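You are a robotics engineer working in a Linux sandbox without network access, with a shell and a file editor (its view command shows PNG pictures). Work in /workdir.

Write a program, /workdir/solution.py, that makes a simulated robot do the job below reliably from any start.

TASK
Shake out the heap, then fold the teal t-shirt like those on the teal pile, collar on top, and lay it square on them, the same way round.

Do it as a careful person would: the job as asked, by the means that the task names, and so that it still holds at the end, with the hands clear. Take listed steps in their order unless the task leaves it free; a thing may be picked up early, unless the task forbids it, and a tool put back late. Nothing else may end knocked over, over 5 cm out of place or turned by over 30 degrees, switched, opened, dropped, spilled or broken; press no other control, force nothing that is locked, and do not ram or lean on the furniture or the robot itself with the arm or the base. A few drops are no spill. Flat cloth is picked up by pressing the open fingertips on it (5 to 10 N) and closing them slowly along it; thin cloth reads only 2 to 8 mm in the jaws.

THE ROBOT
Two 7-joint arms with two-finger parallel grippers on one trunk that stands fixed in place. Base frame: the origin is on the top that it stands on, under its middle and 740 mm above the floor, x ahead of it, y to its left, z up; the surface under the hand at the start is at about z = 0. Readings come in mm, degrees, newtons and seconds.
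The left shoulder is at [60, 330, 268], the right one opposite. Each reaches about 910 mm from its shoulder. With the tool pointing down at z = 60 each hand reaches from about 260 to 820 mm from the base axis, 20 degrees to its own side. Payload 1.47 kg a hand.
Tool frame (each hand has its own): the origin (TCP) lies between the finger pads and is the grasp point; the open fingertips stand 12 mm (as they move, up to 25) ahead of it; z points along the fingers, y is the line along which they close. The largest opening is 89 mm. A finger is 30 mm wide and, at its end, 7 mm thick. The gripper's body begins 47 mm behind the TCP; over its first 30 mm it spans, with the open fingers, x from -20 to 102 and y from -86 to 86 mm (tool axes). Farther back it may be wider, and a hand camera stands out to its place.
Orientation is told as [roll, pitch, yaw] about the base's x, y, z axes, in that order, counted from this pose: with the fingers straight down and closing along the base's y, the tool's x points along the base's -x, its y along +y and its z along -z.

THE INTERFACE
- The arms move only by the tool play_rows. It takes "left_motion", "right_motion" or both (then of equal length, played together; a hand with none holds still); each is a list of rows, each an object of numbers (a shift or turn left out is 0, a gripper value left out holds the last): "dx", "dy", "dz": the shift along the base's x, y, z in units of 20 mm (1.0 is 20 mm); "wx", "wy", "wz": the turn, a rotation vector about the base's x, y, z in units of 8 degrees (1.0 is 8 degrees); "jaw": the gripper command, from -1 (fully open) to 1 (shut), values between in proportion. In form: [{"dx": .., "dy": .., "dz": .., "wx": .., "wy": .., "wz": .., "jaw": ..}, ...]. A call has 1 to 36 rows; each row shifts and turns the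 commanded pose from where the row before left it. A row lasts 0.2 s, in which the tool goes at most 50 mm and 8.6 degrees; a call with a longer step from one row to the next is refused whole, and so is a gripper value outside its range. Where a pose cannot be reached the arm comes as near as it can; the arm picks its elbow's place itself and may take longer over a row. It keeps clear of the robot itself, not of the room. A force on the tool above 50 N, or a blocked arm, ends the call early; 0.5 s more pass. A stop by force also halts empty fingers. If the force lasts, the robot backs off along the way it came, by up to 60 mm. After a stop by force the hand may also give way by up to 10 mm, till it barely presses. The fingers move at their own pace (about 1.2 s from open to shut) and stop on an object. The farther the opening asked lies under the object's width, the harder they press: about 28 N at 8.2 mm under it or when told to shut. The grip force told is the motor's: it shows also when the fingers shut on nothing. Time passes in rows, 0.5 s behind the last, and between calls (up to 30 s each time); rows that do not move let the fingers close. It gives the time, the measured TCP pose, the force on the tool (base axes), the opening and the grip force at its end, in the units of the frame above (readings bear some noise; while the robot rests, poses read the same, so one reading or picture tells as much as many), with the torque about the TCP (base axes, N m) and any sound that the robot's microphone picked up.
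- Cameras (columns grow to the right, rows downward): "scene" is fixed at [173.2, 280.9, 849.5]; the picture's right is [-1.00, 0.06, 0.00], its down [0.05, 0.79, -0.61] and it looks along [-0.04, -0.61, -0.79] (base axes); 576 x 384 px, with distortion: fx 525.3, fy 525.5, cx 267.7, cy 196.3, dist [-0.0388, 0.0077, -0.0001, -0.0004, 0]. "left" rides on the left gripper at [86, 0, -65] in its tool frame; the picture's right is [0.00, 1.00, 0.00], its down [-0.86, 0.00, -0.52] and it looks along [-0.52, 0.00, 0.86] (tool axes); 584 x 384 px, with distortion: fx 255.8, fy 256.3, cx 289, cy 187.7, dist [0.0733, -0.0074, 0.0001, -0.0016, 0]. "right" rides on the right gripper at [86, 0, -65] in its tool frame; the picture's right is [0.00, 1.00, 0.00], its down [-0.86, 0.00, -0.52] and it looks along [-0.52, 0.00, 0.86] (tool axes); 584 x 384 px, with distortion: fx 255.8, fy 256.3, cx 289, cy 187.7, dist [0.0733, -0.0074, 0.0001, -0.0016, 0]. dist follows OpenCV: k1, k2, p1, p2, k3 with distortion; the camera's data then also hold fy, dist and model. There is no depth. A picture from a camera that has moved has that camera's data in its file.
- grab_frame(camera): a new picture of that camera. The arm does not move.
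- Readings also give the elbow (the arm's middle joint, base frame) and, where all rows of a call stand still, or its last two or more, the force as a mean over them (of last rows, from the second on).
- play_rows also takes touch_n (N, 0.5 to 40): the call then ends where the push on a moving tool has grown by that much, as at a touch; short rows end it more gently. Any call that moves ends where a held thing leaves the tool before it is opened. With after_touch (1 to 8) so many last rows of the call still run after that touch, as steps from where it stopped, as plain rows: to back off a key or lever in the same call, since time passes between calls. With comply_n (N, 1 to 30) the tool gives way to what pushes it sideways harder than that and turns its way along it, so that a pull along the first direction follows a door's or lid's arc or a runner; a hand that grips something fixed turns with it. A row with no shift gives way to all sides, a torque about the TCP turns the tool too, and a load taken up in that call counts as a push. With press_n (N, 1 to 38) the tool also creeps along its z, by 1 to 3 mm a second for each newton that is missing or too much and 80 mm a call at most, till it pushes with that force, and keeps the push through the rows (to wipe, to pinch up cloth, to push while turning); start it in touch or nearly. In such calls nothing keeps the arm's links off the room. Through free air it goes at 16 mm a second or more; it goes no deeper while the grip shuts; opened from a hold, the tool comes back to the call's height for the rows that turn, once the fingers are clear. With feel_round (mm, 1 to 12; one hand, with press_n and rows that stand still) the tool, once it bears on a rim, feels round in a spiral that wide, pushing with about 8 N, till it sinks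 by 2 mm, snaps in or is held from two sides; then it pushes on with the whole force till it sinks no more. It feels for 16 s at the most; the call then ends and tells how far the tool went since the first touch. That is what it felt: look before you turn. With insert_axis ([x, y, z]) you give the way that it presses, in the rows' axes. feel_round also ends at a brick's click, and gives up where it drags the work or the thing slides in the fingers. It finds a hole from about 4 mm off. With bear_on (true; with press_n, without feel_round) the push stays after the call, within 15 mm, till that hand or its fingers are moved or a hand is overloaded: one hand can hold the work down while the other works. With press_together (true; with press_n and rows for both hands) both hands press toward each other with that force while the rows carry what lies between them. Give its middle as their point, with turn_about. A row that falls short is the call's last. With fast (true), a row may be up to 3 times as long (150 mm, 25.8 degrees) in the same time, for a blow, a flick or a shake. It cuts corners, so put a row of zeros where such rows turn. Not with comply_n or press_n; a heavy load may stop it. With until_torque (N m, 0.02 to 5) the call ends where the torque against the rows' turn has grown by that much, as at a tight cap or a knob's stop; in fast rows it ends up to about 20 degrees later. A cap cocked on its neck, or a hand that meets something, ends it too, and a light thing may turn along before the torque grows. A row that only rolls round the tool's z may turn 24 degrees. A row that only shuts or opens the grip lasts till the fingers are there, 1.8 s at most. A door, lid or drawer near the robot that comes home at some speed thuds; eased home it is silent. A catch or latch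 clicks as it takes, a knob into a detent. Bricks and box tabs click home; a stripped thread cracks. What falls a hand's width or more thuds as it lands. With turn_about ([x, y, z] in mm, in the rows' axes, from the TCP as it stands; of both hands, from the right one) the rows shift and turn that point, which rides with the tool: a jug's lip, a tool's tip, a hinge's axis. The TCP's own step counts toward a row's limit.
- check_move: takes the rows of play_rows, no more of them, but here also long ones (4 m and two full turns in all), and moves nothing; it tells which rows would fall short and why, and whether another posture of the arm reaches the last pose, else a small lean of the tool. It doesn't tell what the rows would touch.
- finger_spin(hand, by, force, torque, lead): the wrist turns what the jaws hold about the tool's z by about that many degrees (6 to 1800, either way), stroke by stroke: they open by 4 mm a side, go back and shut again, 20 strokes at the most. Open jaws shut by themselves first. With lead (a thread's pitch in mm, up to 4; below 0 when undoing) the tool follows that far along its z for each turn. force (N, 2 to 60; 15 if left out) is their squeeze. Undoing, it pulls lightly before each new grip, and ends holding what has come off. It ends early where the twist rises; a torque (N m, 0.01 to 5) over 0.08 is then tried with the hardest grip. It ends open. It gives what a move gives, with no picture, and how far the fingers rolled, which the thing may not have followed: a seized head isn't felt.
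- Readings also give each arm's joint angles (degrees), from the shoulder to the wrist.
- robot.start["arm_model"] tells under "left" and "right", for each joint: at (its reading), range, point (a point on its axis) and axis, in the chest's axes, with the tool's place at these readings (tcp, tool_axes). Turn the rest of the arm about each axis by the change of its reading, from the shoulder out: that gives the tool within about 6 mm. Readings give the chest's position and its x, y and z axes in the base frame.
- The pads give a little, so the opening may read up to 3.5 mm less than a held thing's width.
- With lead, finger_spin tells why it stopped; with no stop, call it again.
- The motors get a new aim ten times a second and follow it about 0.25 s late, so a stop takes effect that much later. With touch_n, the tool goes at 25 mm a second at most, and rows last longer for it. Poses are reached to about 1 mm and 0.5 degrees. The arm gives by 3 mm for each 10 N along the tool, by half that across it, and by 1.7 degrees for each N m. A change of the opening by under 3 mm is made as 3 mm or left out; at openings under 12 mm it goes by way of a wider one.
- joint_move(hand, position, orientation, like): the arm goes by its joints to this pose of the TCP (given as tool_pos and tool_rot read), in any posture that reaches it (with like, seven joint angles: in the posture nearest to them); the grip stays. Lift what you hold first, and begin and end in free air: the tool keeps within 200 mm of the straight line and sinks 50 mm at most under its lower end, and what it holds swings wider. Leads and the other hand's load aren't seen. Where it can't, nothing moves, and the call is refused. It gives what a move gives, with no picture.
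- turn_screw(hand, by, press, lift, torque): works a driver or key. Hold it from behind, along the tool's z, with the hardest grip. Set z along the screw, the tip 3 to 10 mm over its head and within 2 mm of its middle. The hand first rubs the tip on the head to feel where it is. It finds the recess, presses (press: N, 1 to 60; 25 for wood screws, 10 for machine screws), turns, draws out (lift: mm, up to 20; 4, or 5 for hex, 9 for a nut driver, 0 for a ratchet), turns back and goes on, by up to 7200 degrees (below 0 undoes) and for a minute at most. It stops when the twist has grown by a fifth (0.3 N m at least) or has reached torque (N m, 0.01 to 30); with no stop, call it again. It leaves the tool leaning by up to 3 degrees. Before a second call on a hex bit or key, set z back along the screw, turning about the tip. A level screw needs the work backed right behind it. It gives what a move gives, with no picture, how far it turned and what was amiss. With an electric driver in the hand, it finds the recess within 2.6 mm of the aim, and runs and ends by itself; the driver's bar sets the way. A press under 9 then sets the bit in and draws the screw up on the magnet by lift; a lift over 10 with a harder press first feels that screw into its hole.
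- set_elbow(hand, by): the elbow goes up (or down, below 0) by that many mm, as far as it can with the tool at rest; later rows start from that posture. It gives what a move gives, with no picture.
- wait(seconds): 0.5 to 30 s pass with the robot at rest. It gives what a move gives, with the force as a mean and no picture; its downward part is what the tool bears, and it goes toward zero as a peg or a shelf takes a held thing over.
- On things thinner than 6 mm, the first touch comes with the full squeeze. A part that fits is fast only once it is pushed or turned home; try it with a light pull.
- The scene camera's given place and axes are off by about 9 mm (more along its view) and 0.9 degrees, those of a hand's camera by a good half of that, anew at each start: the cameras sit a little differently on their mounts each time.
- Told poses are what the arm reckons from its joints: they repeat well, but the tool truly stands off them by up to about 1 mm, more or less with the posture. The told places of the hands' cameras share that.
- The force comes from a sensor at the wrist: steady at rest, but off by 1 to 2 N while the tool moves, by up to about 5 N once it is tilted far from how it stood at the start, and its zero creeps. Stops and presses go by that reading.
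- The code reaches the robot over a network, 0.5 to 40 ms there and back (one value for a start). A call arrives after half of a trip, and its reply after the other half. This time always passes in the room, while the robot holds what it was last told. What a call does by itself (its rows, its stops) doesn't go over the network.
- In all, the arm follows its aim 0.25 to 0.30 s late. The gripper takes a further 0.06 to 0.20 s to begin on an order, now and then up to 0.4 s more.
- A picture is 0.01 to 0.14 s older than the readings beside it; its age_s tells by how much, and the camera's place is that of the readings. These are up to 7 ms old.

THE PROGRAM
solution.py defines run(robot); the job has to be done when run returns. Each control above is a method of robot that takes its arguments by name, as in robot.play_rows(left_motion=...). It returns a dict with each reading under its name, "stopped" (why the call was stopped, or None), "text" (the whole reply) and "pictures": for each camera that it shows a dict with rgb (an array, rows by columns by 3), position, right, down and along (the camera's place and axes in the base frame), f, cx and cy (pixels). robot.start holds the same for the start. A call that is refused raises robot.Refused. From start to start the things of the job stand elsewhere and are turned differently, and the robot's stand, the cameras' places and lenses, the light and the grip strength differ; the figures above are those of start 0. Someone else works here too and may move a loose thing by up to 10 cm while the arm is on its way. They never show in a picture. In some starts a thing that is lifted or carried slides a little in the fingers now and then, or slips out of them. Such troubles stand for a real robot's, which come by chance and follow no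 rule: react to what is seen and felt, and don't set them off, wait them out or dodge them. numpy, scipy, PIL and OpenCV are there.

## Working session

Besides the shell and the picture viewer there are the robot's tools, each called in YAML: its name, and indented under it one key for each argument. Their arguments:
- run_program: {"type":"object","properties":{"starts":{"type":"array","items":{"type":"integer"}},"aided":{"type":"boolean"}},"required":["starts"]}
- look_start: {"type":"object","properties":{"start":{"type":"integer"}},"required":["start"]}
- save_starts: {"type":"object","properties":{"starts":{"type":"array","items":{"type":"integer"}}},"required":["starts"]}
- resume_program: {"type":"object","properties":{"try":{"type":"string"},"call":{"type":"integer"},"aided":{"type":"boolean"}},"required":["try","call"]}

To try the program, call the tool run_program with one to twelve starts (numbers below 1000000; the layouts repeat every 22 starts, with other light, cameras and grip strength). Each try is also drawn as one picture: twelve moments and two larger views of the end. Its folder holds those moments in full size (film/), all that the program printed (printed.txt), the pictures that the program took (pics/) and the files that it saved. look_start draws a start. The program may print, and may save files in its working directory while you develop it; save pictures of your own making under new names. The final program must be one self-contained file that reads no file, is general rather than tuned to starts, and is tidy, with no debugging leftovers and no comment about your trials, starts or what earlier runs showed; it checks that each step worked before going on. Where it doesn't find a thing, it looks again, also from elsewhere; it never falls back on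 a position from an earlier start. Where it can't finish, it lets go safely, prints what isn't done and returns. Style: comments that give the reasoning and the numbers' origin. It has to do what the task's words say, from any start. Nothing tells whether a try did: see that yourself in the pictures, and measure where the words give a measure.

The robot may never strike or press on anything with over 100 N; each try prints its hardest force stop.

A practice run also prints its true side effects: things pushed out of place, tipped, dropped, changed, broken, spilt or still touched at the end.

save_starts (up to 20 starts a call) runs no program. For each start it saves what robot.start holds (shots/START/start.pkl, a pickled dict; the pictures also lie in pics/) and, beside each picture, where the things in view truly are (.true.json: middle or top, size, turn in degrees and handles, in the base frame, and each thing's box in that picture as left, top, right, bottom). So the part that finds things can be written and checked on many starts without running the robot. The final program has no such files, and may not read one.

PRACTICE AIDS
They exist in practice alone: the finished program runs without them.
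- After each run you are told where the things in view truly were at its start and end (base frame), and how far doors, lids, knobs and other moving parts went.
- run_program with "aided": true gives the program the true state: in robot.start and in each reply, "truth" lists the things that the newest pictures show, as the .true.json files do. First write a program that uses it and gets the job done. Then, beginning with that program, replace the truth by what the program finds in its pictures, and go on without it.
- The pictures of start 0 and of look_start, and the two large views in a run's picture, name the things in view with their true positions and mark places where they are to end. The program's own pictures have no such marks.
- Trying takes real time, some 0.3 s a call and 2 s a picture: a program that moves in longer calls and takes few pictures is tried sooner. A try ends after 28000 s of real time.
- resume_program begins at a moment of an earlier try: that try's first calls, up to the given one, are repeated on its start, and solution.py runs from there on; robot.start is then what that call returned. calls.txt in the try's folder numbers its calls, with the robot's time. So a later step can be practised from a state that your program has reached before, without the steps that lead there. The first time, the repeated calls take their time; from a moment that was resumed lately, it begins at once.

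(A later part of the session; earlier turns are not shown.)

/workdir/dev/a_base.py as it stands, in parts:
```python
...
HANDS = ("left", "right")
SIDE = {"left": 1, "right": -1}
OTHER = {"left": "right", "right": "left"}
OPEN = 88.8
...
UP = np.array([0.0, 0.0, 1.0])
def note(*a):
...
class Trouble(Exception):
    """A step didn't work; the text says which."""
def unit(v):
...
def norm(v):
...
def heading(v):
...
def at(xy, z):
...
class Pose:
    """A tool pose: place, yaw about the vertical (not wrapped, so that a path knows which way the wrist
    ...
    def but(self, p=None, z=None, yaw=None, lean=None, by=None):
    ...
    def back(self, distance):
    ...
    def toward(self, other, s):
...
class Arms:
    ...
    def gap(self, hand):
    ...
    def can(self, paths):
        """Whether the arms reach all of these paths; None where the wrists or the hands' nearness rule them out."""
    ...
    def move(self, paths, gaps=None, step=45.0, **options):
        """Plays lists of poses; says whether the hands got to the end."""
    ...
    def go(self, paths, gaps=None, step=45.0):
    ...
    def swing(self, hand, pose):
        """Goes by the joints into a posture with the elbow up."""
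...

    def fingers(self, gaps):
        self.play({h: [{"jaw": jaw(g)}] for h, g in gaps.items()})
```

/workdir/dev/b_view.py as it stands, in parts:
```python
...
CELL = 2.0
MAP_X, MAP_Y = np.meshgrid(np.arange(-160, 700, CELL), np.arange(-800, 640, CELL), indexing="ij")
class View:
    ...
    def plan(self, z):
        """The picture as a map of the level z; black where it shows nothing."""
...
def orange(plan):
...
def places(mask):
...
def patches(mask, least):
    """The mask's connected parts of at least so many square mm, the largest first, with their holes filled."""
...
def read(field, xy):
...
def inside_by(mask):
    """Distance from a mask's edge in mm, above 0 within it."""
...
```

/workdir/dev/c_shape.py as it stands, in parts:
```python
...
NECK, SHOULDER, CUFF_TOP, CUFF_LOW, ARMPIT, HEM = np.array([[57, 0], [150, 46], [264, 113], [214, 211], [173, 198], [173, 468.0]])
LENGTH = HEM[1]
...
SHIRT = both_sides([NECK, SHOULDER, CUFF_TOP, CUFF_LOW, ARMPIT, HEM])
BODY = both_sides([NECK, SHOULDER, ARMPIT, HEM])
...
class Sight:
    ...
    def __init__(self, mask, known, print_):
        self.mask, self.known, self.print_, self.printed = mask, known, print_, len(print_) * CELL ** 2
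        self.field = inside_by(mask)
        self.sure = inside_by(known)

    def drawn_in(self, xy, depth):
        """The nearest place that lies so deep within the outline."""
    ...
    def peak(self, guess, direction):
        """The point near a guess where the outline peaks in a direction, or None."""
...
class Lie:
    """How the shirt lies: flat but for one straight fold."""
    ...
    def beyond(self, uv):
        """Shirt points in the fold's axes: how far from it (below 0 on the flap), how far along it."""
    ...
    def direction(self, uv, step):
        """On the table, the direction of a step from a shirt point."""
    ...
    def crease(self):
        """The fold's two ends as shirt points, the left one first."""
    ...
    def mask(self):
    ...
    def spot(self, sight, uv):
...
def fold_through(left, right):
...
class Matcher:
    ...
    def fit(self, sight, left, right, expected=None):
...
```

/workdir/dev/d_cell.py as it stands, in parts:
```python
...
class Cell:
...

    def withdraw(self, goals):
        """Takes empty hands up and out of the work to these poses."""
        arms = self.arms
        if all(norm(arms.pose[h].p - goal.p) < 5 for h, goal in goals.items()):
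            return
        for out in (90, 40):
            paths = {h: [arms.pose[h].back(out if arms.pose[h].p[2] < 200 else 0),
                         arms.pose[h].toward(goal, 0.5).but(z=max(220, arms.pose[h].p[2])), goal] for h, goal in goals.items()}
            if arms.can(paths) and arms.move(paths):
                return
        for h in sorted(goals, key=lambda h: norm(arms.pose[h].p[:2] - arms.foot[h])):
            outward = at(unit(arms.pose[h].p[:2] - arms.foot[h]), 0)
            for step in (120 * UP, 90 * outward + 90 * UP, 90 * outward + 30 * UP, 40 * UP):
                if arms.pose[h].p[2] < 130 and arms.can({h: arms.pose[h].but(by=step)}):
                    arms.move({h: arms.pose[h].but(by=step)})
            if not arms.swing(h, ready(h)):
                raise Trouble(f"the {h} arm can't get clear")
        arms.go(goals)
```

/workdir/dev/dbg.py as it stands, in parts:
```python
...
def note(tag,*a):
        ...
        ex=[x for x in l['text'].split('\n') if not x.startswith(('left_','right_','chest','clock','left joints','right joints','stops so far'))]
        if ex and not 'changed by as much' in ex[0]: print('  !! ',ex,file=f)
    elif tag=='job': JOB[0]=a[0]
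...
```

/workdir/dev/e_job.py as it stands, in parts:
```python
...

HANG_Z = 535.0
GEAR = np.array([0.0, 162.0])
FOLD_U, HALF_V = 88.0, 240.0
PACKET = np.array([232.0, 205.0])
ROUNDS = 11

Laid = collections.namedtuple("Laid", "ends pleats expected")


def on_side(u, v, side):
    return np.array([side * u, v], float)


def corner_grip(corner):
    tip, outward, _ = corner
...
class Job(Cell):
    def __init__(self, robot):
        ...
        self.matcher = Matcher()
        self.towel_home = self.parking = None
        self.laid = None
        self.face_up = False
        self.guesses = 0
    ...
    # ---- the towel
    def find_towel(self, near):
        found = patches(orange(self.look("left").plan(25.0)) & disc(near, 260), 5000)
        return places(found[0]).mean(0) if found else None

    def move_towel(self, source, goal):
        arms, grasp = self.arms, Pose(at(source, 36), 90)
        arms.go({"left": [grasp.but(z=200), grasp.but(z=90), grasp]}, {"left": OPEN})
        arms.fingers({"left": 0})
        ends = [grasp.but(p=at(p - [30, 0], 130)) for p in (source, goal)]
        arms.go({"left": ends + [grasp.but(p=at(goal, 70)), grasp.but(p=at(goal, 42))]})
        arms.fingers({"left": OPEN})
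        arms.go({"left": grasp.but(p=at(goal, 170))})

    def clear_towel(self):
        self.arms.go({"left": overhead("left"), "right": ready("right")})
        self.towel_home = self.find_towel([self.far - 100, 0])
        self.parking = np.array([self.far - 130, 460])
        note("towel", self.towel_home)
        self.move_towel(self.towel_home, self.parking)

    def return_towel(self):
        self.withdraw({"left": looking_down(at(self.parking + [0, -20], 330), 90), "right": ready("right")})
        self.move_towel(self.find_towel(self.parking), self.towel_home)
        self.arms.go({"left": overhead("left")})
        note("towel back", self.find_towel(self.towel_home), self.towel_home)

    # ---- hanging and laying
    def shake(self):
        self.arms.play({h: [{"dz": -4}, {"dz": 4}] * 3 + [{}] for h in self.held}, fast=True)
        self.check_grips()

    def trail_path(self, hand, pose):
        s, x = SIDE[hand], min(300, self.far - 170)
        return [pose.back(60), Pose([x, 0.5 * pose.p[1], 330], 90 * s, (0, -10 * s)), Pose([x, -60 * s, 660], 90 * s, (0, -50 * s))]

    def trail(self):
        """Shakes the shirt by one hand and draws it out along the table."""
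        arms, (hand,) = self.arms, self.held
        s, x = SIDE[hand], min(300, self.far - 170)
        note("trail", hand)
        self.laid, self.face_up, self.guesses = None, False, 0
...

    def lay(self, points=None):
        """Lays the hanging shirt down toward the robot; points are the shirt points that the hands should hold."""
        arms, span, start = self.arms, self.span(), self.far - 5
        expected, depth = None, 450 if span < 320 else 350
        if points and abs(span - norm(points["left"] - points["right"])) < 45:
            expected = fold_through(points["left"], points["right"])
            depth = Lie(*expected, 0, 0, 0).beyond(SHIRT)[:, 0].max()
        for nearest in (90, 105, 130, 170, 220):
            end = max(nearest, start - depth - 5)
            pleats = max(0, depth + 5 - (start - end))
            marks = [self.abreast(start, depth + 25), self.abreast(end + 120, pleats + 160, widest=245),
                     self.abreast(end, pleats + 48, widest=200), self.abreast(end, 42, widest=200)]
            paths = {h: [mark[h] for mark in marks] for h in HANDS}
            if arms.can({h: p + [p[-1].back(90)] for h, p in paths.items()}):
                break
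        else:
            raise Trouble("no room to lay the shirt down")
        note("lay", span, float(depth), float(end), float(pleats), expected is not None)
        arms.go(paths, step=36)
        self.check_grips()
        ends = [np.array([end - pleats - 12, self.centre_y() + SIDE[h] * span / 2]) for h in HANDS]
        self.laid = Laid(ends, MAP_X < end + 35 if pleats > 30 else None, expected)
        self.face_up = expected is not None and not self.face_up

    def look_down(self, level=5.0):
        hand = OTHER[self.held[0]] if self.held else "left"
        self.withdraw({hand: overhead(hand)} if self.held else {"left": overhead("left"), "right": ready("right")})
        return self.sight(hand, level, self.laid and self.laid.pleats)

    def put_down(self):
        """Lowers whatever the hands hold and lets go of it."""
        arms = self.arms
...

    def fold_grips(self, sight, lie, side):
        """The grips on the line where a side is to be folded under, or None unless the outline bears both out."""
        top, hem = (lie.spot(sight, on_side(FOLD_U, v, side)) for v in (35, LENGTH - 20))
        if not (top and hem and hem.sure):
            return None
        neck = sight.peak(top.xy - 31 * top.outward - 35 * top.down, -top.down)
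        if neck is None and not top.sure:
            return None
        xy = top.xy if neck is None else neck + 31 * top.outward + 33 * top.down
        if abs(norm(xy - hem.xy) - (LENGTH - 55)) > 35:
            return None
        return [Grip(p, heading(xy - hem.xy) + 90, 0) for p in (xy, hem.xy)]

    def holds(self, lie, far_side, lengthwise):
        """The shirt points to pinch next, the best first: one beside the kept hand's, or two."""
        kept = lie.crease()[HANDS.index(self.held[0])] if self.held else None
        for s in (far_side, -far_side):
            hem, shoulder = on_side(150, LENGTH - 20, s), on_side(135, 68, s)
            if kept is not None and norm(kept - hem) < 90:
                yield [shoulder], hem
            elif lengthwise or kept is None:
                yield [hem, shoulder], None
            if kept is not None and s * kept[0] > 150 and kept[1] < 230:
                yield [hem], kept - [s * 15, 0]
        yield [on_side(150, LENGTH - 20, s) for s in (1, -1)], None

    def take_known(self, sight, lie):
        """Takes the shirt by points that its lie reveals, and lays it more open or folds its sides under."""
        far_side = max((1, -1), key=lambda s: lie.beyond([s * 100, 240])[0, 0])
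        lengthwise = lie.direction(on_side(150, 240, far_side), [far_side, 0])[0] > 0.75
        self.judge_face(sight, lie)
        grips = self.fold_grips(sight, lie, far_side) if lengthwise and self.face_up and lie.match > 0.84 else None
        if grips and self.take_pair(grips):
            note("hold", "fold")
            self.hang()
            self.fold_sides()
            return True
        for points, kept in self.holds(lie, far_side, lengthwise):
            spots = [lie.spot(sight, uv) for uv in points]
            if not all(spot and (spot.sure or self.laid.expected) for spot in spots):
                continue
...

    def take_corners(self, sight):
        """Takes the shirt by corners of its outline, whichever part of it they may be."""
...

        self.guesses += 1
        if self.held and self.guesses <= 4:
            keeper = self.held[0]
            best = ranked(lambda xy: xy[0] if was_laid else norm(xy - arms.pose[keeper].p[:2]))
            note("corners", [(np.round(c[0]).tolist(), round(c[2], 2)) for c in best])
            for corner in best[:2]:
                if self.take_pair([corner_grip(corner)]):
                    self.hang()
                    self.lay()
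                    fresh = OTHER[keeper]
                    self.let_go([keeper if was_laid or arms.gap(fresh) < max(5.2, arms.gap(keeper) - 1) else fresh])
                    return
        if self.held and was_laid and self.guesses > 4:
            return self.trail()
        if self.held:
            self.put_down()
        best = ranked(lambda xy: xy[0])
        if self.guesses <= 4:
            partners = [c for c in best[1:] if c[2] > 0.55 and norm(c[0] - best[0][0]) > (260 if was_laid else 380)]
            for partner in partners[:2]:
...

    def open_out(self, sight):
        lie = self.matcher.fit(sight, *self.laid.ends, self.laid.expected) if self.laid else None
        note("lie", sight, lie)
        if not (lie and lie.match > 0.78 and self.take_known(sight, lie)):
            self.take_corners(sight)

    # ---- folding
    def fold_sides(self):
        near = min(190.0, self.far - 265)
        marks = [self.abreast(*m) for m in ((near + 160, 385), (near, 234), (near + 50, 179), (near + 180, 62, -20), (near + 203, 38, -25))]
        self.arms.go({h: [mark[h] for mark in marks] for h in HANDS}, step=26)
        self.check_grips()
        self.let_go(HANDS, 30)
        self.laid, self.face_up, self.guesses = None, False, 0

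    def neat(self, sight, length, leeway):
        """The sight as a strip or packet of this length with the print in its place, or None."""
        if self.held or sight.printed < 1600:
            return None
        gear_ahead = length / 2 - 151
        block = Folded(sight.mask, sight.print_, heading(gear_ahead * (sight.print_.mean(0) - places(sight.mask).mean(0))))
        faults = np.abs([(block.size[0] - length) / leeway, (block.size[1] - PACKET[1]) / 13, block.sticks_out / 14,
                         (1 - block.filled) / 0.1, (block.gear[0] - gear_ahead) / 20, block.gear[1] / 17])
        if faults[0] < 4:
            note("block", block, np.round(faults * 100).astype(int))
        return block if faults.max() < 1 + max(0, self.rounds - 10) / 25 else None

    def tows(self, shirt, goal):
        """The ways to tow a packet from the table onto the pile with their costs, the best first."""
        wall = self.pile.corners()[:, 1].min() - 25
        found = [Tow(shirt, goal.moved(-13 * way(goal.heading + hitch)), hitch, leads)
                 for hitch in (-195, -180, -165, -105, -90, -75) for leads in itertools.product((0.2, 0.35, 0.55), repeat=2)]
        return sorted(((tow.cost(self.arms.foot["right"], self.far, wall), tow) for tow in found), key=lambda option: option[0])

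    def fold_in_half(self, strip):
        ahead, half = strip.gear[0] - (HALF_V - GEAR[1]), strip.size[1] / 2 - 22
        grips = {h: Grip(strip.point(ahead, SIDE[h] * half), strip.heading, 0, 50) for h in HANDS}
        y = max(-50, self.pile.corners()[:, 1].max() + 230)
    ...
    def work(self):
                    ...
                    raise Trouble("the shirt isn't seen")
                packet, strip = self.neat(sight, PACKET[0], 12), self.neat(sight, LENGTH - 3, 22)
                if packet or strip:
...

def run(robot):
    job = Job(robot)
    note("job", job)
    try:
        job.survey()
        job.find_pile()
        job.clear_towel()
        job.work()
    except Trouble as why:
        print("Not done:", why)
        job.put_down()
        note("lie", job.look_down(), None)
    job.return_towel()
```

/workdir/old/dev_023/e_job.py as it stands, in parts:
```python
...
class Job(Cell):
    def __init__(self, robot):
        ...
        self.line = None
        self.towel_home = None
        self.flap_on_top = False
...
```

```bash
cd /workdir; python - <<'E'
import re
p='dev/a_base.py'; s=open(p).read()
s=s.replace('''    def fingers(self, gaps):''','''    def untwist(self, hand):
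        """Rows let the elbow creep sideways, toward the wall; this sets it upright again."""
        if abs(self.reply[hand + "_joint angles"][2]) > 10:
            self.swing(hand, self.pose[hand])

    def fingers(self, gaps):''')
open(p,'w').write(s)

p='dev/d_cell.py'; s=open(p).read()
old=s[s.index('    def withdraw(self, goals):'):]
new='''    def withdraw(self, goals):
        """Takes empty hands up and out of the work to these poses."""
        arms = self.arms
        goals = {h: goal for h, goal in goals.items() if norm(arms.pose[h].p - goal.p) > 5}
        if not goals:
            return
        for out in (90, 35):
            paths = {h: [arms.pose[h].back(out if arms.pose[h].p[2] < 200 else 0),
                         arms.pose[h].toward(goal, 0.5).but(z=max(220, arms.pose[h].p[2])), goal] for h, goal in goals.items()}
            if arms.can(paths) and arms.move(paths):
                break
        else:
            for h in sorted(goals, key=lambda h: norm(arms.pose[h].p[:2] - arms.foot[h])):
                outward = at(unit(arms.pose[h].p[:2] - arms.foot[h]), 0)
                for step in (120 * UP, 90 * outward + 90 * UP, 90 * outward + 30 * UP, 40 * UP):
                    if arms.pose[h].p[2] < 130 and arms.can({h: arms.pose[h].but(by=step)}):
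                        arms.move({h: arms.pose[h].but(by=step)})
                if not arms.swing(h, ready(h)):
                    raise Trouble(f"the {h} arm can't get clear")
            arms.go(goals)
        for hand in goals:
            arms.untwist(hand)
'''
s=s.replace(old,new)
open(p,'w').write(s)

p='dev/e_job.py'; s=open(p).read()
def swap(start,end,new):
    global s
    i=s.index(start); j=s.index(end,i); s=s[:i]+new+s[j:]
swap('HANG_Z','def on_side','''HANG_Z = 535.0
GEAR = np.array([0.0, 162.0])
FOLD_U, HALF_V = 95.0, 240.0
STRIP, PACKET = np.array([463.0, 184.0]), np.array([232.0, 205.0])
HEM_HOLD, SHOULDER_HOLD = np.array([150.0, LENGTH - 20]), np.array([125.0, 52.0])
FOLD_HOLDS = np.array([[FOLD_U, 36], [FOLD_U, LENGTH - 20]])
ROUNDS = 12

Laid = collections.namedtuple("Laid", "ends pleats expected span")


''')
swap('def on_side','def corner_grip','')
s=s.replace("        self.laid = None\n        self.face_up = False","        self.laid = self.sides_folded = None\n        self.face_up = False")
swap('    def find_towel','    # ---- hanging','''    def find_towel(self, near):
        """The towel's middle, looked for from above that place first."""
        for y in (near[1], 0, 350):
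            self.withdraw({"left": looking_down([280, np.clip(y, 170, 400), 530], 90), "right": ready("right")})
            found = patches(orange(self.look("left").plan(25.0)) & (MAP_X < self.far + 15) & (MAP_X > 60), 5000)
            if found:
                return places(found[0]).mean(0)
        raise Trouble("the towel isn't seen")

    def move_towel(self, source, goal):
        """Carries the towel without turning it; says whether the fingers had got hold of it."""
        arms, grasp = self.arms, Pose(at(source, 36), 90)
        arms.go({"left": [grasp.but(z=200), grasp.but(z=90), grasp]}, {"left": OPEN})
        arms.fingers({"left": 0})
        caught = arms.gap("left") > 1.2
        if caught:
            ends = [grasp.but(p=at(p - [30, 0], 130)) for p in (source, goal)]
            if not arms.move({"left": ends + [grasp.but(p=at(goal, 70)), grasp.but(p=at(goal, 42))]}):
                note("towel move ended early")
        arms.fingers({"left": OPEN})
        return caught

    def clear_towel(self):
        parking, place, carried = np.array([self.far - 130, 460]), (0, 0), False
        for _ in range(5):
            place = self.find_towel(place)
            note("towel", place)
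            if place[1] > 400:
                return
            if not carried:
                self.towel_home = place
            carried |= self.move_towel(place, parking)
            place = parking
        raise Trouble("the towel is still in the way")

    def return_towel(self):
        place = (0, 460)
        for _ in range(5):
            place = self.find_towel(place)
            note("towel", place, self.towel_home)
            if norm(place - self.towel_home) < 28:
                return
            self.move_towel(place, self.towel_home)
            place = self.towel_home
        raise Trouble("the towel isn't back in its place")

''')
s=s.replace("self.towel_home = self.parking = None","self.towel_home = None")
swap('    def lay(self','    def look_down','''    def lay(self, points=None):
        """Lays the hanging shirt down toward the robot; points are the shirt points that the hands should hold."""
        arms, span, start = self.arms, self.span(), self.far - 5
        expected, depth = None, 450 if span < 330 else 350
        if points and abs(span - norm(points["left"] - points["right"])) < 45:
            expected = fold_through(points["left"], points["right"])
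            whole, body = (Lie(*expected, 0, 0, 0).beyond(part)[:, 0].max() for part in (SHIRT, BODY))
            depth = np.clip(start - 95, min(body + 30, whole), whole)
        for nearest in (90, 105, 130, 170, 220):
            end = max(nearest, start - depth - 5)
            pleats = max(0, depth + 5 - (start - end))
            marks = [self.abreast(start, depth + 25), self.abreast(end + 120, pleats + 160, widest=245),
                     self.abreast(end, pleats + 48, widest=200), self.abreast(end, 42, widest=200)]
            paths = {h: [mark[h] for mark in marks] for h in HANDS}
            if arms.can({h: p + [p[-1].back(35)] for h, p in paths.items()}):
                break
        else:
            raise Trouble("no room to lay the shirt down")
        note("lay", span, float(depth), float(end), float(pleats), expected is not None)
        arms.go(paths, step=36)
        self.check_grips()
        ends = [np.array([end - pleats - 12, self.centre_y() + SIDE[h] * span / 2]) for h in HANDS]
        self.laid = Laid(ends, MAP_X < end + 35 if pleats > 30 else None, expected, span)
        self.face_up = not self.face_up

    def lay_lengthwise(self, points):
        """Lays the shirt down by one side. If the hands' distance belies the points, the hem's hand keeps its hold."""
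        self.lay(points)
        self.let_go(HANDS if self.laid.expected else [min(HANDS, key=lambda h: points[h][1])])

''')
swap('    def fold_grips','    def take_corners','''    def fold_grips(self, sight, lie, side):
        """The grips on the line where a side is to be folded under, or None unless the outline bears both out."""
        top, hem = (lie.spot(sight, uv) for uv in FOLD_HOLDS * [side, 1])
        if not (top and hem and hem.sure):
            return None
        from_neck = (FOLD_HOLDS[0] - NECK) @ [top.outward, top.down]
        neck = sight.peak(top.xy - from_neck, -top.down)
        if neck is None and not top.sure:
            return None
        xy = top.xy if neck is None else neck + from_neck
        if abs(norm(xy - hem.xy) - norm(FOLD_HOLDS[1] - FOLD_HOLDS[0])) > 35:
            return None
        return [Grip(p, heading(xy - hem.xy) + 90, 0) for p in (xy, hem.xy)]

    def take_side(self, sight, lie):
        """Takes the shirt by the hem and the shoulder of one side, to fold the sides under or to lay it more open."""
        far_side = max((1, -1), key=lambda s: lie.beyond([s * 100, 240])[0, 0])
        lengthwise = lie.direction(np.array([far_side * 150, 240]), [far_side, 0])[0] > 0.75
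        grips = lengthwise and self.fold_grips(sight, lie, far_side)
        hands = grips and self.take_pair(grips)
        if hands:
            note("hold", "fold" if self.face_up else "flip")
            self.hang()
            (self.fold_sides if self.face_up else self.lay_lengthwise)(dict(zip(hands, FOLD_HOLDS)))
            return True
        kept = lie.crease()[HANDS.index(self.held[0])] if self.held else None
        for side in (far_side, -far_side):
            by_hem = kept is not None and norm(kept - HEM_HOLD * [side, 1]) < 90
            if not by_hem and not (lengthwise and side == far_side):
                continue
            points = [SHOULDER_HOLD] if by_hem else [SHOULDER_HOLD, HEM_HOLD]
            spots = [lie.spot(sight, uv * [side, 1]) for uv in points]
            if all(spot and (spot.sure or self.laid.expected) for spot in spots):
                hands = self.take_pair([Grip(spot.xy, heading(spot.outward), 40) for spot in spots])
                if hands:
                    note("hold", "side", points, kept)
                    self.hang()
                    self.lay_lengthwise({hands[0]: SHOULDER_HOLD, OTHER[hands[0]]: HEM_HOLD})
                    return True
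        return False

    def take_hem(self, sight, lie):
        """Takes a shirt that was laid down by its sleeves by both hem corners; the hand at the surer one keeps it."""
        spots = [lie.spot(sight, HEM_HOLD * [side, 1]) for side in (1, -1)]
        if not (all(spots) and any(spot.sure and spot.down[0] > 0.8 for spot in spots)):
            return False
        hands = self.take_pair([Grip(spot.xy, heading(spot.down), 40) for spot in spots])
        if hands:
            note("hold", "hem")
            self.hang()
            self.lay()
            sure = {h: spot.sure for h, spot in zip(hands, spots)}
            self.let_go([min(HANDS, key=lambda h: 2 * sure[h] - self.arms.gap(h))])
        return bool(hands)

    def take_shoulder(self, sight):
        """With the shirt laid down by its hem and one corner still held, takes the shoulder of that side."""
        (keeper,), cloth = self.held, places(sight.mask)
        yoke = cloth[cloth[:, 0] > cloth[:, 0].max() - 120]
        y = (yoke[:, 1].mean() + self.arms.pose[keeper].p[1]) / 2 + 30 * SIDE[keeper]
        column = cloth[np.abs(cloth[:, 1] - y) < 6, 0]
        if not len(column) or not self.take_pair([Grip(sight.drawn_in(np.array([column.max() - 25, y]), 17), 90, 40)]):
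            return False
        note("hold", "shoulder")
        self.face_up = sight.printed > 800
        self.hang()
        self.lay_lengthwise({keeper: HEM_HOLD, OTHER[keeper]: SHOULDER_HOLD})
        return True

    def take_strip(self, sight, points):
        """Takes a strip that isn't neat by its far fold and lays it open again."""
        strip = Folded(sight.mask, sight.print_, 90)
        corners = [strip.point(*(strip.size / 2 - [32, 20]) * [SIDE[h], -1]) for h in HANDS]
        if abs(strip.size[0] - STRIP[0]) > 60 or not self.take_pair([Grip(sight.drawn_in(xy, 17), 0, 20) for xy in corners]):
            return False
        note("hold", "strip")
        self.face_up = sight.printed > 800
        self.hang()
        self.lay_lengthwise({h: uv - [15, 0] for h, uv in points.items()})
        return True

''')
swap('        self.guesses += 1','        best = ranked(lambda xy: xy[0])\n','''        self.guesses += 1
        tangled = was_laid and sight.area < 66000
        if self.held and self.guesses <= 4 and not tangled:
            keeper = self.held[0]
            best = ranked(lambda xy: xy[0] if was_laid else norm(xy - arms.pose[keeper].p[:2]))
            note("corners", [(np.round(c[0]).tolist(), round(c[2], 2)) for c in best])
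            for corner in best[:2]:
                if self.take_pair([corner_grip(corner)]):
                    self.hang()
                    self.lay()
                    fresh = OTHER[keeper]
                    self.let_go([keeper if was_laid or arms.gap(fresh) < max(5.2, arms.gap(keeper) - 1) else fresh])
                    return
        if self.held:
            self.put_down()
''')
s=s.replace("        if self.guesses <= 4:\n            partners","        if self.guesses <= 4 and not tangled:\n            partners")
swap('    def open_out','    def tows','''    def open_out(self, sight):
        laid, points, self.sides_folded = self.laid, self.sides_folded, None
        lie = self.matcher.fit(sight, *laid.ends, laid.expected) if laid else None
        note("lie", sight, lie)
        if points and self.take_strip(sight, points):
            return
        if laid and self.held and laid.span < 330 and sight.area > 85000 and self.take_shoulder(sight):
            return
        if lie and lie.match > 0.78:
            self.judge_face(sight, lie)
            if self.take_side(sight, lie) or (laid.span > 385 and self.take_hem(sight, lie)):
                return
        self.take_corners(sight)

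    # ---- folding
    def fold_sides(self, points):
        end, wide = min(393.0, self.far - 62), STRIP[1] - 6
        marks = [self.abreast(*m) for m in ((end - wide + 160, 385), (end - wide, wide + 31), (end - wide + 50, wide - 24),
                                            (end - 23, 62, -20), (end, 38, -25))]
        self.arms.go({h: [mark[h] for mark in marks] for h in HANDS}, step=26)
        self.check_grips()
        self.let_go(HANDS, 30)
        self.laid, self.sides_folded, self.guesses = None, points, 0

    def neat(self, sight, size, leeway):
        """The sight as a strip or packet of this size with the print in its place, or None."""
        if self.held or sight.printed < 1600:
            return None
        gear = np.array([size[0] / 2 - 148, 9])
        block = Folded(sight.mask, sight.print_, heading(gear[0] * (sight.print_.mean(0) - places(sight.mask).mean(0))))
        faults = np.abs(np.r_[(block.size - size) / leeway, block.sticks_out / 14, (1 - block.filled) / 0.1, (block.gear - gear) / 22])
        if faults[0] < 4:
            note("block", block, np.round(faults * 100).astype(int))
        return block if faults.max() < 1 + max(0, self.rounds - 20) / 40 else None

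''')
s=s.replace("packet, strip = self.neat(sight, PACKET[0], 12), self.neat(sight, LENGTH - 3, 22)","packet, strip = self.neat(sight, PACKET, (12, 15)), self.neat(sight, STRIP, (20, 16))")
s=s.replace("        ahead, half = strip.gear[0] - (HALF_V - GEAR[1]), strip.size[1] / 2 - 22\n","        self.sides_folded = None\n        ahead, half = strip.gear[0] - (HALF_V - GEAR[1]), strip.size[1] / 2 - 20\n")
swap('def run(robot)','    job.return_towel()','''def run(robot):
    job = Job(robot)
    note("job", job)
    try:
        job.survey()
        job.find_pile()
        job.clear_towel()
        job.work()
    except Trouble as why:
        print("Not done:", why)
        job.put_down()
        note("lie", job.look_down(), None)
''')
s=s.replace("    job.return_towel()","    try:\n        job.return_towel()\n    except Trouble as why:\n        print(\"Not done:\", why)")
open(p,'w').write(s)
p='dev/c_shape.py'; s=open(p).read()
s=s.replace("        self.field = inside_by(mask)\n","        self.area = mask.sum() * CELL ** 2\n        self.field = inside_by(mask)\n")
open(p,'w').write(s)
E
grep -n "on_side" dev/*.py; grep -h -A12 "^# towel" runs/024_start{0,3}/log.txt | cut -c1-150 | head -70
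```

```text
# towel [402.1  37.2]
[46|44.9|c24] play 14 {}
     l <[401.  35.  35.] 90 [-0. -0.]> F [0.0, 0.4, 0.2] gap 88.8 0.5 [9, 19, 30, 132, -17, 32, -37]
     r <[ 299. -271.  292.] -90 [-0. -0.]> F [-0.1, -0.2, 0.1] gap 88.8 0.1 [1, -48, 9, 145, 6, 83, -83]
[61|48.2|c25] play 1 {}
     l <[401.  36.  36.] 90 [-0. -0.]> F [1.1, 0.0, 2.9] gap 4.8 27.7 [9, 19, 30, 132, -17, 32, -37]
     r <[ 299. -271.  292.] -90 [-0. -0.]> F [-0.2, -0.1, 0.3] gap 88.8 0.0 [1, -48, 9, 145, 6, 83, -83]
[84|52.2|c26] play 16 {}
     l <[355. 459.  41.] 90 [-0. -0.]> F [0.1, 0.4, 0.6] gap 4.8 27.6 [-18, -4, -6, 159, -1, 26, -113]
     r <[ 299. -272.  292.] -90 [-0. -0.]> F [0.0, -0.1, 0.3] gap 88.8 0.0 [1, -48, 9, 145, 6, 83, -83]
[91|54.2|c27] play 1 {}
     l <[355. 459.  41.] 90 [-0. -0.]> F [0.2, 0.1, 0.0] gap 88.8 0.1 [-18, -4, -6, 159, -1, 26, -113]
     r <[ 299. -271.  292.] -90 [-0. -0.]> F [-0.1, -0.1, 0.3] gap 88.8 0.1 [1, -48, 9, 145, 6, 83, -83]
--
# towel back [392.8  48.2] [402.1  37.2]
--
# towel [ 454.4 -113.8]
[49|44.0|c24] play 16 {}
     l <[ 454. -115.   36.] 90 [-0. -0.]> F [-0.2, -0.2, 0.6] gap 88.9 0.2 [32, 39, 20, 97, -16, 46, -32]
     r <[ 299. -271.  291.] -90 [ 0. -0.]> F [-0.1, 0.1, -0.2] gap 88.9 0.0 [1, -48, 8, 145, 6, 83, -84]
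[62|46.9|c25] play 1 {}
     l <[ 454. -115.   36.] 90 [-0. -0.]> F [0.7, 0.3, 2.5] gap 5.5 20.0 [32, 39, 19, 97, -16, 47, -32]
     r <[ 299. -271.  291.] -90 [ 0. -0.]> F [-0.1, 0.2, -0.2] gap 88.9 0.0 [1, -48, 8, 145, 6, 83, -84]
[85|51.3|c26] play 19 {}
     l <[405. 460.  42.] 90 [-0. -0.]> F [0.2, 0.5, 1.0] gap 5.3 19.3 [-6, 3, -14, 150, 2, 28, -112]
     r <[ 299. -271.  291.] -90 [ 0. -0.]> F [-0.1, 0.1, -0.2] gap 88.9 0.0 [1, -48, 8, 145, 6, 83, -84]
[90|53.2|c27] play 1 {}
     l <[406. 459.  41.] 90 [-0. -0.]> F [-0.1, 0.1, 0.2] gap 88.9 0.1 [-6, 3, -14, 150, 2, 28, -112]
     r <[ 299. -271.  291.] -90 [ 0. -0.]> F [-0.1, 0.0, -0.2] gap 88.9 0.0 [1, -48, 8, 145, 6, 83, -84]
--
# towel back [ 440. -104.] [ 454.4 -113.8]
```

```bash
mkdir -p /tmp/m; cd /tmp/m; R=024_start7; time python /workdir/dev/t_mock2.py 7 $R/v00{1,2,3,4,5,6,7,8,9} $R/v010 $R/v023 $R/v011 $R/v012 $R/v013 013_start7/v014 024_start9/v020 024_start9/v021 024_start9/v022 024_start9/v020 024_start11/v022 024_start9/v015 $R/v012 $R/v013 $R/v013 $R/v023 $R/v024; grep -v "^    \|^\[" log.txt | cut -c1-200
```

```text
Not done: the shirt didn't come to lie folded on the pile
349.8
  !!  ['']
  !!  ['']
look 1 c2 [[168, 45, 1], [215, -6, 1], [182, -123, 1], [153, -40, 1]] neck [171.0, -31.0, 77.0] 0.17
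  !!  ['']
look 2 c4 [[168, 45, 1], [215, -6, 1], [182, -123, 1], [153, -40, 1]] neck [171.0, -31.0, 77.0] 0.17
  !!  ['']
look 3 c6 [[168, 45, 1], [215, -6, 1], [182, -123, 1], [153, -40, 1]] neck [171.0, -31.0, 77.0] 0.17
  !!  ['']
look 4 c8 [[168, 45, 1], [215, -6, 1], [182, -123, 1], [153, -40, 1]] neck [171.0, -31.0, 77.0] 0.17
  !!  ['']
  !!  ['']
look 5 c11 [[168, 45, 1], [215, -6, 1], [182, -123, 1], [153, -40, 1]] neck [171.0, -31.0, 77.0] 0.17
  !!  ['']
look 6 c13 [[168, 45, 1], [215, -6, 1], [182, -123, 1], [153, -40, 1]] neck [171.0, -31.0, 77.0] 0.17
  !!  ['']
look 7 c15 [[168, 45, 1], [215, -6, 1], [182, -123, 1], [153, -40, 1]] neck [171.0, -31.0, 77.0] 0.17
  !!  ['']
look 8 c17 [[168, 45, 1], [215, -6, 1], [182, -123, 1], [153, -40, 1]] neck [171.0, -31.0, 77.0] 0.17
  !!  ['']
# survey [-0.1 -0.3  0.1  4.5 -0.6 -2.4] [ 0.6  0.5  0.3  2.2  4.8 -2.3] 536.02 2287
  !!  ['']
look 9 c20 [[168, 45, 1], [215, -6, 1], [182, -123, 1], [153, -40, 1]] neck [171.0, -31.0, 77.0] 0.17
# pile <[ 284. -367.] 2.5 [218. 196.]> fill 0.98 out 6 gear [-44.   18.3] 0.9
  !!  ['']
  !!  ['']
  !!  ['']
look 10 c25 [[168, 45, 1], [215, -6, 1], [182, -123, 1], [153, -40, 1]] neck [171.0, -31.0, 77.0] 0.17
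# towel [450.6  85.6]
  !!  ['']
  !!  ['']
  !!  ['']
  !!  ['']
  !!  ['']
  !!  ['']
look 11 c33 [[204, 181, 6], [315, 63, 3], [153, -223, 7], [490, 153, 9]] neck [396.0, -115.0, 2.0] 0.55
# towel [389.5 458. ]
  !!  ['']
  !!  ['']
look 12 c37 [[168, 45, 1], [215, -6, 1], [182, -123, 1], [153, -40, 1]] neck [171.0, -31.0, 77.0] 0.17
# lie area 26 print 0.0
  !!  ['']
  !!  ['']
# pinch {'left': <[ 218. -117.   31.] 143 [-0.  0.]>}
  !!  ['']
  !!  ['']
# trail left
  !!  ['']
  !!  ['']
  !!  ['']
  !!  ['']
  !!  ['']
look 13 c50 [[266, -3, 2], [267, 170, 2], [288, 321, 105], [360, -52, 1]] neck [305.0, 198.0, 2.0] 0.29
# lie area 47 print 0.0
# corners [([356.0, -54.0], 1.08), ([286.0, -14.0], 0.75), ([224.0, 30.0], 0.42), ([208.0, 66.0], 0.32), ([208.0, 120.0], 0.26), ([394.0, 184.0], 0.21)]
# pinch {'right': <[353. -39.  31.] -78 [ 0. -0.]>}
  !!  ['']
  !!  ['']
  !!  ['']
  !!  ['']
  !!  ['']
  !!  ['']
# lay 378.8 350.0 176.02 0.0 False
  !!  ['']
  !!  ['']
  !!  ['']
  !!  ['']
look 14 c64 [[511, -118, 4], [486, 224, 3], [182, 255, 1], [177, -216, 21]] neck [295.0, 28.0, 8.0] 0.68
# lie area 117 print 0.0 [270.2  74.2 170.9  35.2   3.2] 0.941 [[-256, 127], [256, 128]]
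# corners [([504.0, -112.0], 0.85), ([482.0, 216.0], 0.81), ([164.0, 234.0], 0.82)]
# pinch {'left': <[ 492. -103.   31.] -18 [ 0. -0.]>}
  !!  ['']
  !!  ['']
  !!  ['']
  !!  ['']
  !!  ['']
  !!  ['']
# lay 352.82 350.0 176.02 0.0 False
  !!  ['']
  !!  ['']
  !!  ['']
  !!  ['']
look 15 c78 [[124, -182, 29], [140, 163, 16], [412, 222, 1], [390, -237, 6]] neck [506.0, 2.0, 3.0] 0.78
# lie area 138 print 0.0 [ 84.4 181.4 106.8  -1.1  -4.4] 0.893 [[173, 422], [-173, 367]]
# spot [125.  52.] [466.  80.] [  8.4 -61.6  -9.2] 0.95
# corners [([498.0, 20.0], 0.2), ([486.0, -126.0], 0.28), ([414.0, 222.0], 1.11), ([468.0, 126.0], 0.3), ([456.0, -170.0], 0.23), ([348.0, 196.0], 0.42), ([152.0, -172.0], 0.76), ([110.0, -142.0], 0.7
# pinch {'right': <[483.  18.  31.] 7 [0. 0.]>}
  !!  ['']
  !!  ['']
  !!  ['']
  !!  ['']
  !!  ['']
  !!  ['']
# lay 370.64 350.0 176.02 0.0 False
  !!  ['']
  !!  ['']
  !!  ['']
  !!  ['']
look 16 c92 [[401, 210, 2], [172, 208, 8], [256, -159, 14], [489, -166, 8]] neck [229.0, -261.0, 2.0] 0.74
# lie area 134 print 3104.0 [358.2 108.5 127.4 -46.5  -2.9] 0.971 [[-129, 468], [-89, 16]]
# spot [95. 36.] [ 320. -234.] [ 3.2 -6.2  4.2] 0.68
# spot [ 95. 448.] [341.9 178.4] [-7.3  5.7  2.8] 1.0
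  !!  ['']
  !!  ['']
  !!  ['']
# pinch {'right': <[ 320. -234.   31.] -93 [-0. -0.]>, 'left': <[342. 178.  31.] 87 [0. 0.]>}
  !!  ['']
  !!  ['']
# hold fold
  !!  ['']
  !!  ['']
  !!  ['']
  !!  ['']
  !!  ['']
  !!  ['']
  !!  ['']
  !!  ['']
  !!  ['']
look 17 c110 [[321, 236, 6], [231, 222, 2], [284, -134, 1], [258, -144, 5]] neck [327.0, -240.0, 2.0] 0.56
# block <[292. -14.] -92.5 [470. 219.]> fill 0.99 out 7 gear [90.6 50.9] [ 34 219  50  13  32 190]
# lie area 101 print 3268.0
# pinch {'left': <[382. 182.  31.] 90 [0. 0.]>, 'right': <[ 373. -220.   31.] -90 [ 0. -0.]>}
  !!  ['']
  !!  ['']
# hold strip
  !!  ['']
  !!  ['']
  !!  ['']
  !!  ['']
# lay 428.09 344.0 182.02 0.0 True
  !!  ['']
  !!  ['']
  !!  ['']
  !!  ['']
  !!  ['']
look 18 c125 [[215, 249, 2], [360, 229, 2], [444, -138, 7], [327, -136, 14]] neck [207.0, -218.0, 2.0] 0.6
# lie area 109 print 0.0 [360.3  53.1 151.  -23.5  -3.9] 0.941 [[-39, 468], [-57, 0]]
# spot [95. 36.] [ 290.5 -211.4] [ 2.8  0.3 -1.1] 0.95
# spot [ 95. 448.] [308.8 200.6] [-4.6  1.   4.2] 0.94
# pinch {'right': <[ 290. -211.   31.] -93 [-0. -0.]>, 'left': <[309. 201.  31.] 87 [0. 0.]>}
  !!  ['']
  !!  ['']
# hold flip
  !!  ['']
  !!  ['']
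  !!  ['']
  !!  ['']
# lay 437.9 359.0 167.02 0.0 True
  !!  ['']
  !!  ['']
  !!  ['']
  !!  ['']
  !!  ['']
look 19 c140 [[401, 210, 2], [172, 208, 8], [256, -159, 14], [489, -166, 8]] neck [229.0, -261.0, 2.0] 0.74
# block <[283. -23.] -84.9 [452. 319.]> fill 0.94 out 31 gear [101.1 -18.3] [ 54 843 225  64  80 124]
# lie area 134 print 3104.0 [356.6 104.4 131.1 -50.3  -1.1] 0.968 [[-129, 468], [-79, 10]]
# spot [ 95. 448.] [341.9 178.4] [-6.7  6.   2.7] 1.0
# spot [125.  52.] [ 344. -228.] [-3.6 -5.5  1.5] 0.96
# spot [150. 448.] [396.5 177.5] [-7.   9.5  4.5] 1.0
# pinch {'right': <[ 344. -228.   31.] -93 [-0. -0.]>, 'left': <[396. 178.  31.] 90 [0. 0.]>}
  !!  ['']
  !!  ['']
# hold side [array([125.,  52.]), array([150., 448.])] None
  !!  ['']
  !!  ['']
  !!  ['']
  !!  ['']
# lay 433.21 392.07 133.95 0.0 True
  !!  ['']
  !!  ['']
# can: hands too near
  !!  ['']
  !!  ['']
  !!  ['']
look 20 c155 [[335, 201, 2], [221, 235, 2], [301, -110, 5], [261, -134, 5]] neck [322.0, -228.0, 2.0] 0.54
# block <[295.   3.] -90.1 [455. 200.]> fill 1.00 out 9 gear [83.3 32.3] [ 39 102  68   3   1 106]
# lie area 90 print 3548.0 [  0.1  25.6 195.3 -21.4  -0.3] 0.869 [[-15, 468], [-34, 5]]
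# spot [150. 448.] [369.9 212.1] [-1.9  1.2  2.4] 1.0
# spot [150. 448.] [369.9 212.1] [-1.9  1.2  2.4] 1.0
# pinch {'left': <[384. 219.  31.] 38 [0. 0.]>, 'right': <[ 384. -209.   31.] -39 [ 0. -0.]>}
  !!  ['']
  !!  ['']
  !!  ['']
  !!  ['']
  !!  ['']
  !!  ['']
# lay 451.85 350.0 176.02 0.0 False
  !!  ['']
  !!  ['']
  !!  ['']
  !!  ['']
look 21 c169 [[25, 107, 33], [294, 19, 33], [135, 50, 1], [91, -156, 19]] neck [62.0, 103.0, 44.0] 0.23
# lie area 40 print 2192.0 [ -3.8 -25.3 -28.4  34.1  25.5] 0.311 [[-3, 468], [52, 1]]
  !!  ['']
  !!  ['']
  !!  ['']
  !!  ['']
  !!  ['']
  !!  ['']
# pinch {'left': <[278.  15.  31.] 141 [-0.  0.]>}
  !!  ['']
  !!  ['']
# trail left
  !!  ['']
  !!  ['']
  !!  ['']
  !!  ['']
  !!  ['']
look 22 c187 [[266, -3, 2], [267, 170, 2], [288, 321, 105], [360, -52, 1]] neck [305.0, 198.0, 2.0] 0.29
# lie area 47 print 0.0
# corners [([356.0, -54.0], 1.08), ([286.0, -14.0], 0.75), ([224.0, 30.0], 0.42), ([208.0, 66.0], 0.32), ([208.0, 120.0], 0.26), ([394.0, 184.0], 0.21)]
# pinch {'right': <[353. -39.  31.] -78 [ 0. -0.]>}
  !!  ['']
  !!  ['']
  !!  ['']
  !!  ['']
  !!  ['']
  !!  ['']
# lay 378.8 350.0 176.02 0.0 False
  !!  ['']
  !!  ['']
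  !!  ['']
  !!  ['']
look 23 c201 [[511, -118, 4], [486, 224, 3], [182, 255, 1], [177, -216, 21]] neck [295.0, 28.0, 8.0] 0.68
# lie area 117 print 0.0 [270.2  74.2 170.9  35.2   3.2] 0.941 [[-256, 127], [256, 128]]
# corners [([504.0, -112.0], 0.85), ([482.0, 216.0], 0.81), ([164.0, 234.0], 0.82)]
# pinch {'left': <[ 492. -103.   31.] -18 [ 0. -0.]>}
  !!  ['']
  !!  ['']
  !!  ['']
  !!  ['']
  !!  ['']
  !!  ['']
# lay 352.82 350.0 176.02 0.0 False
  !!  ['']
  !!  ['']
  !!  ['']
  !!  ['']
  !!  ['']
  !!  ['']
  !!  ['']
  !!  ['']
look 24 c220 [[511, -118, 4], [486, 224, 3], [182, 255, 1], [177, -216, 21]] neck [295.0, 28.0, 8.0] 0.68
# lie area 117 print 0.0
  !!  ['']
  !!  ['']
look 25 c224 [[204, 181, 6], [315, 63, 3], [153, -223, 7], [490, 153, 9]] neck [396.0, -115.0, 2.0] 0.55
# towel [389.5 458. ] [450.6  85.6]
  !!  ['']
  !!  ['']
  !!  ['']
  !!  ['']
  !!  ['']
  !!  ['']
look 26 c232 [[204, 181, 6], [315, 63, 3], [153, -223, 7], [490, 153, 7]] neck [397.0, -115.0, 2.0] 0.56
# towel [437.6  91.5] [450.6  85.6]
real	0m7.983s
user	0m9.646s
sys	0m0.275s
```

```bash
cd /workdir; python - <<'E'
p='dev/e_job.py'; s=open(p).read()
def swap(start,end,new):
    global s
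    i=s.index(start); j=s.index(end,i); s=s[:i]+new+s[j:]
s=s.replace("FOLD_U, HALF_V = 95.0, 240.0","HALF_V = 240.0")
s=s.replace("FOLD_HOLDS = np.array([[FOLD_U, 36], [FOLD_U, LENGTH - 20]])","FOLD_HOLDS = np.array([[105, 40], [91, LENGTH - 20]])")
swap('    def fold_sides','        self.check_grips()','''    def fold_sides(self, points):
        end, paths = min(393.0, self.far - 62), {}
        for hand in HANDS:
            wide = STRIP[1] - (11 if points[hand][1] < MIDDLE[1] else 2)
            marks = ((end - 18, 385), (end - wide, wide + 31), (end - wide + 50, wide - 24), (end - 23, 62, -20), (end, 38, -25))
            paths[hand] = [self.abreast(*mark)[hand] for mark in marks]
        self.arms.go(paths, step=26)
''')
s=s.replace("return block if faults.max() < 1 + max(0, self.rounds - 20) / 40 else None","return block if faults.max() < LENIENT + max(0, self.rounds - 20) / 40 else None")
s=s.replace("ROUNDS = 12","ROUNDS = 12\nLENIENT = 1.7")
open(p,'w').write(s)
p='dev/dbg.py'; s=open(p).read()
s=s.replace("if ex and not","if ex and ex[0] and not")
open(p,'w').write(s)
E
cd /tmp/m; R=024_start7; python /workdir/dev/t_mock2.py 7 $R/v00{1,2,3,4,5,6,7,8,9} $R/v010 $R/v023 $R/v011 $R/v012  024_start9/v020 024_start11/v022 018_start14/v016 $R/v009 018_start14/v019 018_start14/v019 018_start14/v019 018_start14/v019 018_start14/v019 018_start14/v019; grep -v "^    \|^\[" log.txt | cut -c1-200 | sed -n '14,60p'
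```

```text
Not done: the towel isn't seen
210.4
look 11 c33 [[204, 181, 6], [315, 63, 3], [153, -223, 7], [490, 153, 9]] neck [396.0, -115.0, 2.0] 0.55
# towel [389.5 458. ]
look 12 c37 [[168, 45, 1], [215, -6, 1], [182, -123, 1], [153, -40, 1]] neck [171.0, -31.0, 77.0] 0.17
# lie area 26 print 0.0
# pinch {'left': <[ 218. -117.   31.] 143 [-0.  0.]>}
# trail left
look 13 c50 [[266, -3, 2], [267, 170, 2], [288, 321, 105], [360, -52, 1]] neck [305.0, 198.0, 2.0] 0.29
# lie area 47 print 0.0
# corners [([356.0, -54.0], 1.08), ([286.0, -14.0], 0.75), ([224.0, 30.0], 0.42), ([208.0, 66.0], 0.32), ([208.0, 120.0], 0.26), ([394.0, 184.0], 0.21)]
# pinch {'right': <[353. -39.  31.] -78 [ 0. -0.]>}
# lay 378.8 350.0 176.02 0.0 False
look 14 c64 [[401, 210, 2], [172, 208, 8], [256, -159, 14], [489, -166, 8]] neck [229.0, -261.0, 2.0] 0.74
# lie area 134 print 3104.0 [358.2 108.5 127.4 -46.5  -2.9] 0.971 [[-129, 468], [-89, 16]]
# spot [105.  40.] [ 324. -234.] [-2.1 -7.1  3.2] 0.77
# spot [ 91. 448.] [337.9 178.5] [-7.4  5.5  2.7] 1.0
# pinch {'right': <[ 324. -234.   31.] -92 [-0. -0.]>, 'left': <[338. 178.  31.] 88 [0. 0.]>}
# hold fold
look 15 c82 [[335, 201, 2], [221, 235, 2], [301, -110, 5], [261, -134, 5]] neck [322.0, -228.0, 2.0] 0.54
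# block <[295.   3.] -90.1 [455. 200.]> fill 1.00 out 9 gear [83.3 32.3] [ 39 102  68   3   1 106]
# lie area 90 print 3548.0
# can: wrist
# can: wrist
# can: wrist
# can: wrist
# hold half <[330. -34.] 15.0 [232. 205.]>
# pinch {'left': <[375.  -2.  34.] 180 [-12.   0.]>, 'right': <[215.  -2.  31.] -180 [-0.  0.]>}
look 16 c93 [[234, 125, 7], [408, 101, 15], [323, 76, 7], [306, 33, 11]] neck [260.0, 130.0, 4.0] 0.3
# block <[301.   7.] 87.1 [232. 224.]> fill 0.97 out 11 gear [-33.1  33.6] [  4 129  81  25   5 112]
# lie area 50 print 3408.0
look 17 c98 [[168, 45, 1], [215, -6, 1], [182, -123, 1], [153, -40, 1]] neck [171.0, -31.0, 77.0] 0.17
# pile <[ 284. -367.] 2.5 [218. 196.]> fill 0.98 out 6 gear [-44.   18.3] 0.9
# tows [(45, -105), (48, -105), (51, -105), (53, -105), (54, -105)]
# hold tow -105 [[392.0, -22.0], [392.0, -139.0], [335.0, -231.0], [297.0, -326.0], [266.0, -447.0]] [87. 47. 16.  4.  2.]
# pinch {'right': <[392. -22.  31.] -93 [-0. -0.]>}
look 18 c109 [[341, -494, 50], [341, -591, 53], [323, -625, 24], [246, -505, 55]] neck [340.0, -488.0, 53.0] 0.26
look 19 c110 [[341, -494, 50], [341, -591, 53], [323, -625, 24], [246, -505, 55]] neck [340.0, -488.0, 53.0] 0.26
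# on pile <[ 228. -498.] -8.1 [232. 224.]> <[ 306. -347.] 3.9 [218. 196.]> [ -87.4 -144.6] -12.02 168.73
# hold tow 70.88 [[273.0, -411.0], [291.0, -376.0], [309.0, -342.0], [326.0, -308.0], [344.0, -273.0]] [-8. -8. -8. -8. -8.]
# pinch {'right': <[ 273. -411.   72.] -188 [-0.  0.]>}
look 20 c118 [[341, -494, 50], [341, -591, 53], [323, -625, 24], [246, -505, 55]] neck [340.0, -488.0, 53.0] 0.26
look 21 c119 [[341, -494, 50], [341, -591, 53], [323, -625, 24], [246, -505, 55]] neck [340.0, -488.0, 53.0] 0.26
# on pile <[ 225. -502.] -10.2 [232. 224.]> <[ 302. -342.] 4.1 [218. 196.]> [ -88.3 -153.6] -14.29 182.16
# hold tow 74.38 [[267.0, -416.0], [285.0, -379.0], [302.0, -342.0], [320.0, -305.0], [338.0, -269.0]] [-10. -10. -10. -10. -10.]
# pinch {'right': <[ 267. -416.   72.] -190 [-0.  0.]>}
look 22 c127 [[341, -494, 50], [341, -591, 53], [323, -625, 24], [246, -505, 55]] neck [340.0, -488.0, 53.0] 0.26
look 23 c128 [[341, -494, 50], [341, -591, 53], [323, -625, 24], [246, -505, 55]] neck [340.0, -488.0, 53.0] 0.26
# on pile <[ 224. -502.] -11.0 [232. 224.]> <[ 300. -341.] 3.2 [218. 196.]> [ -84.8 -156.4] -14.28 184.97
```

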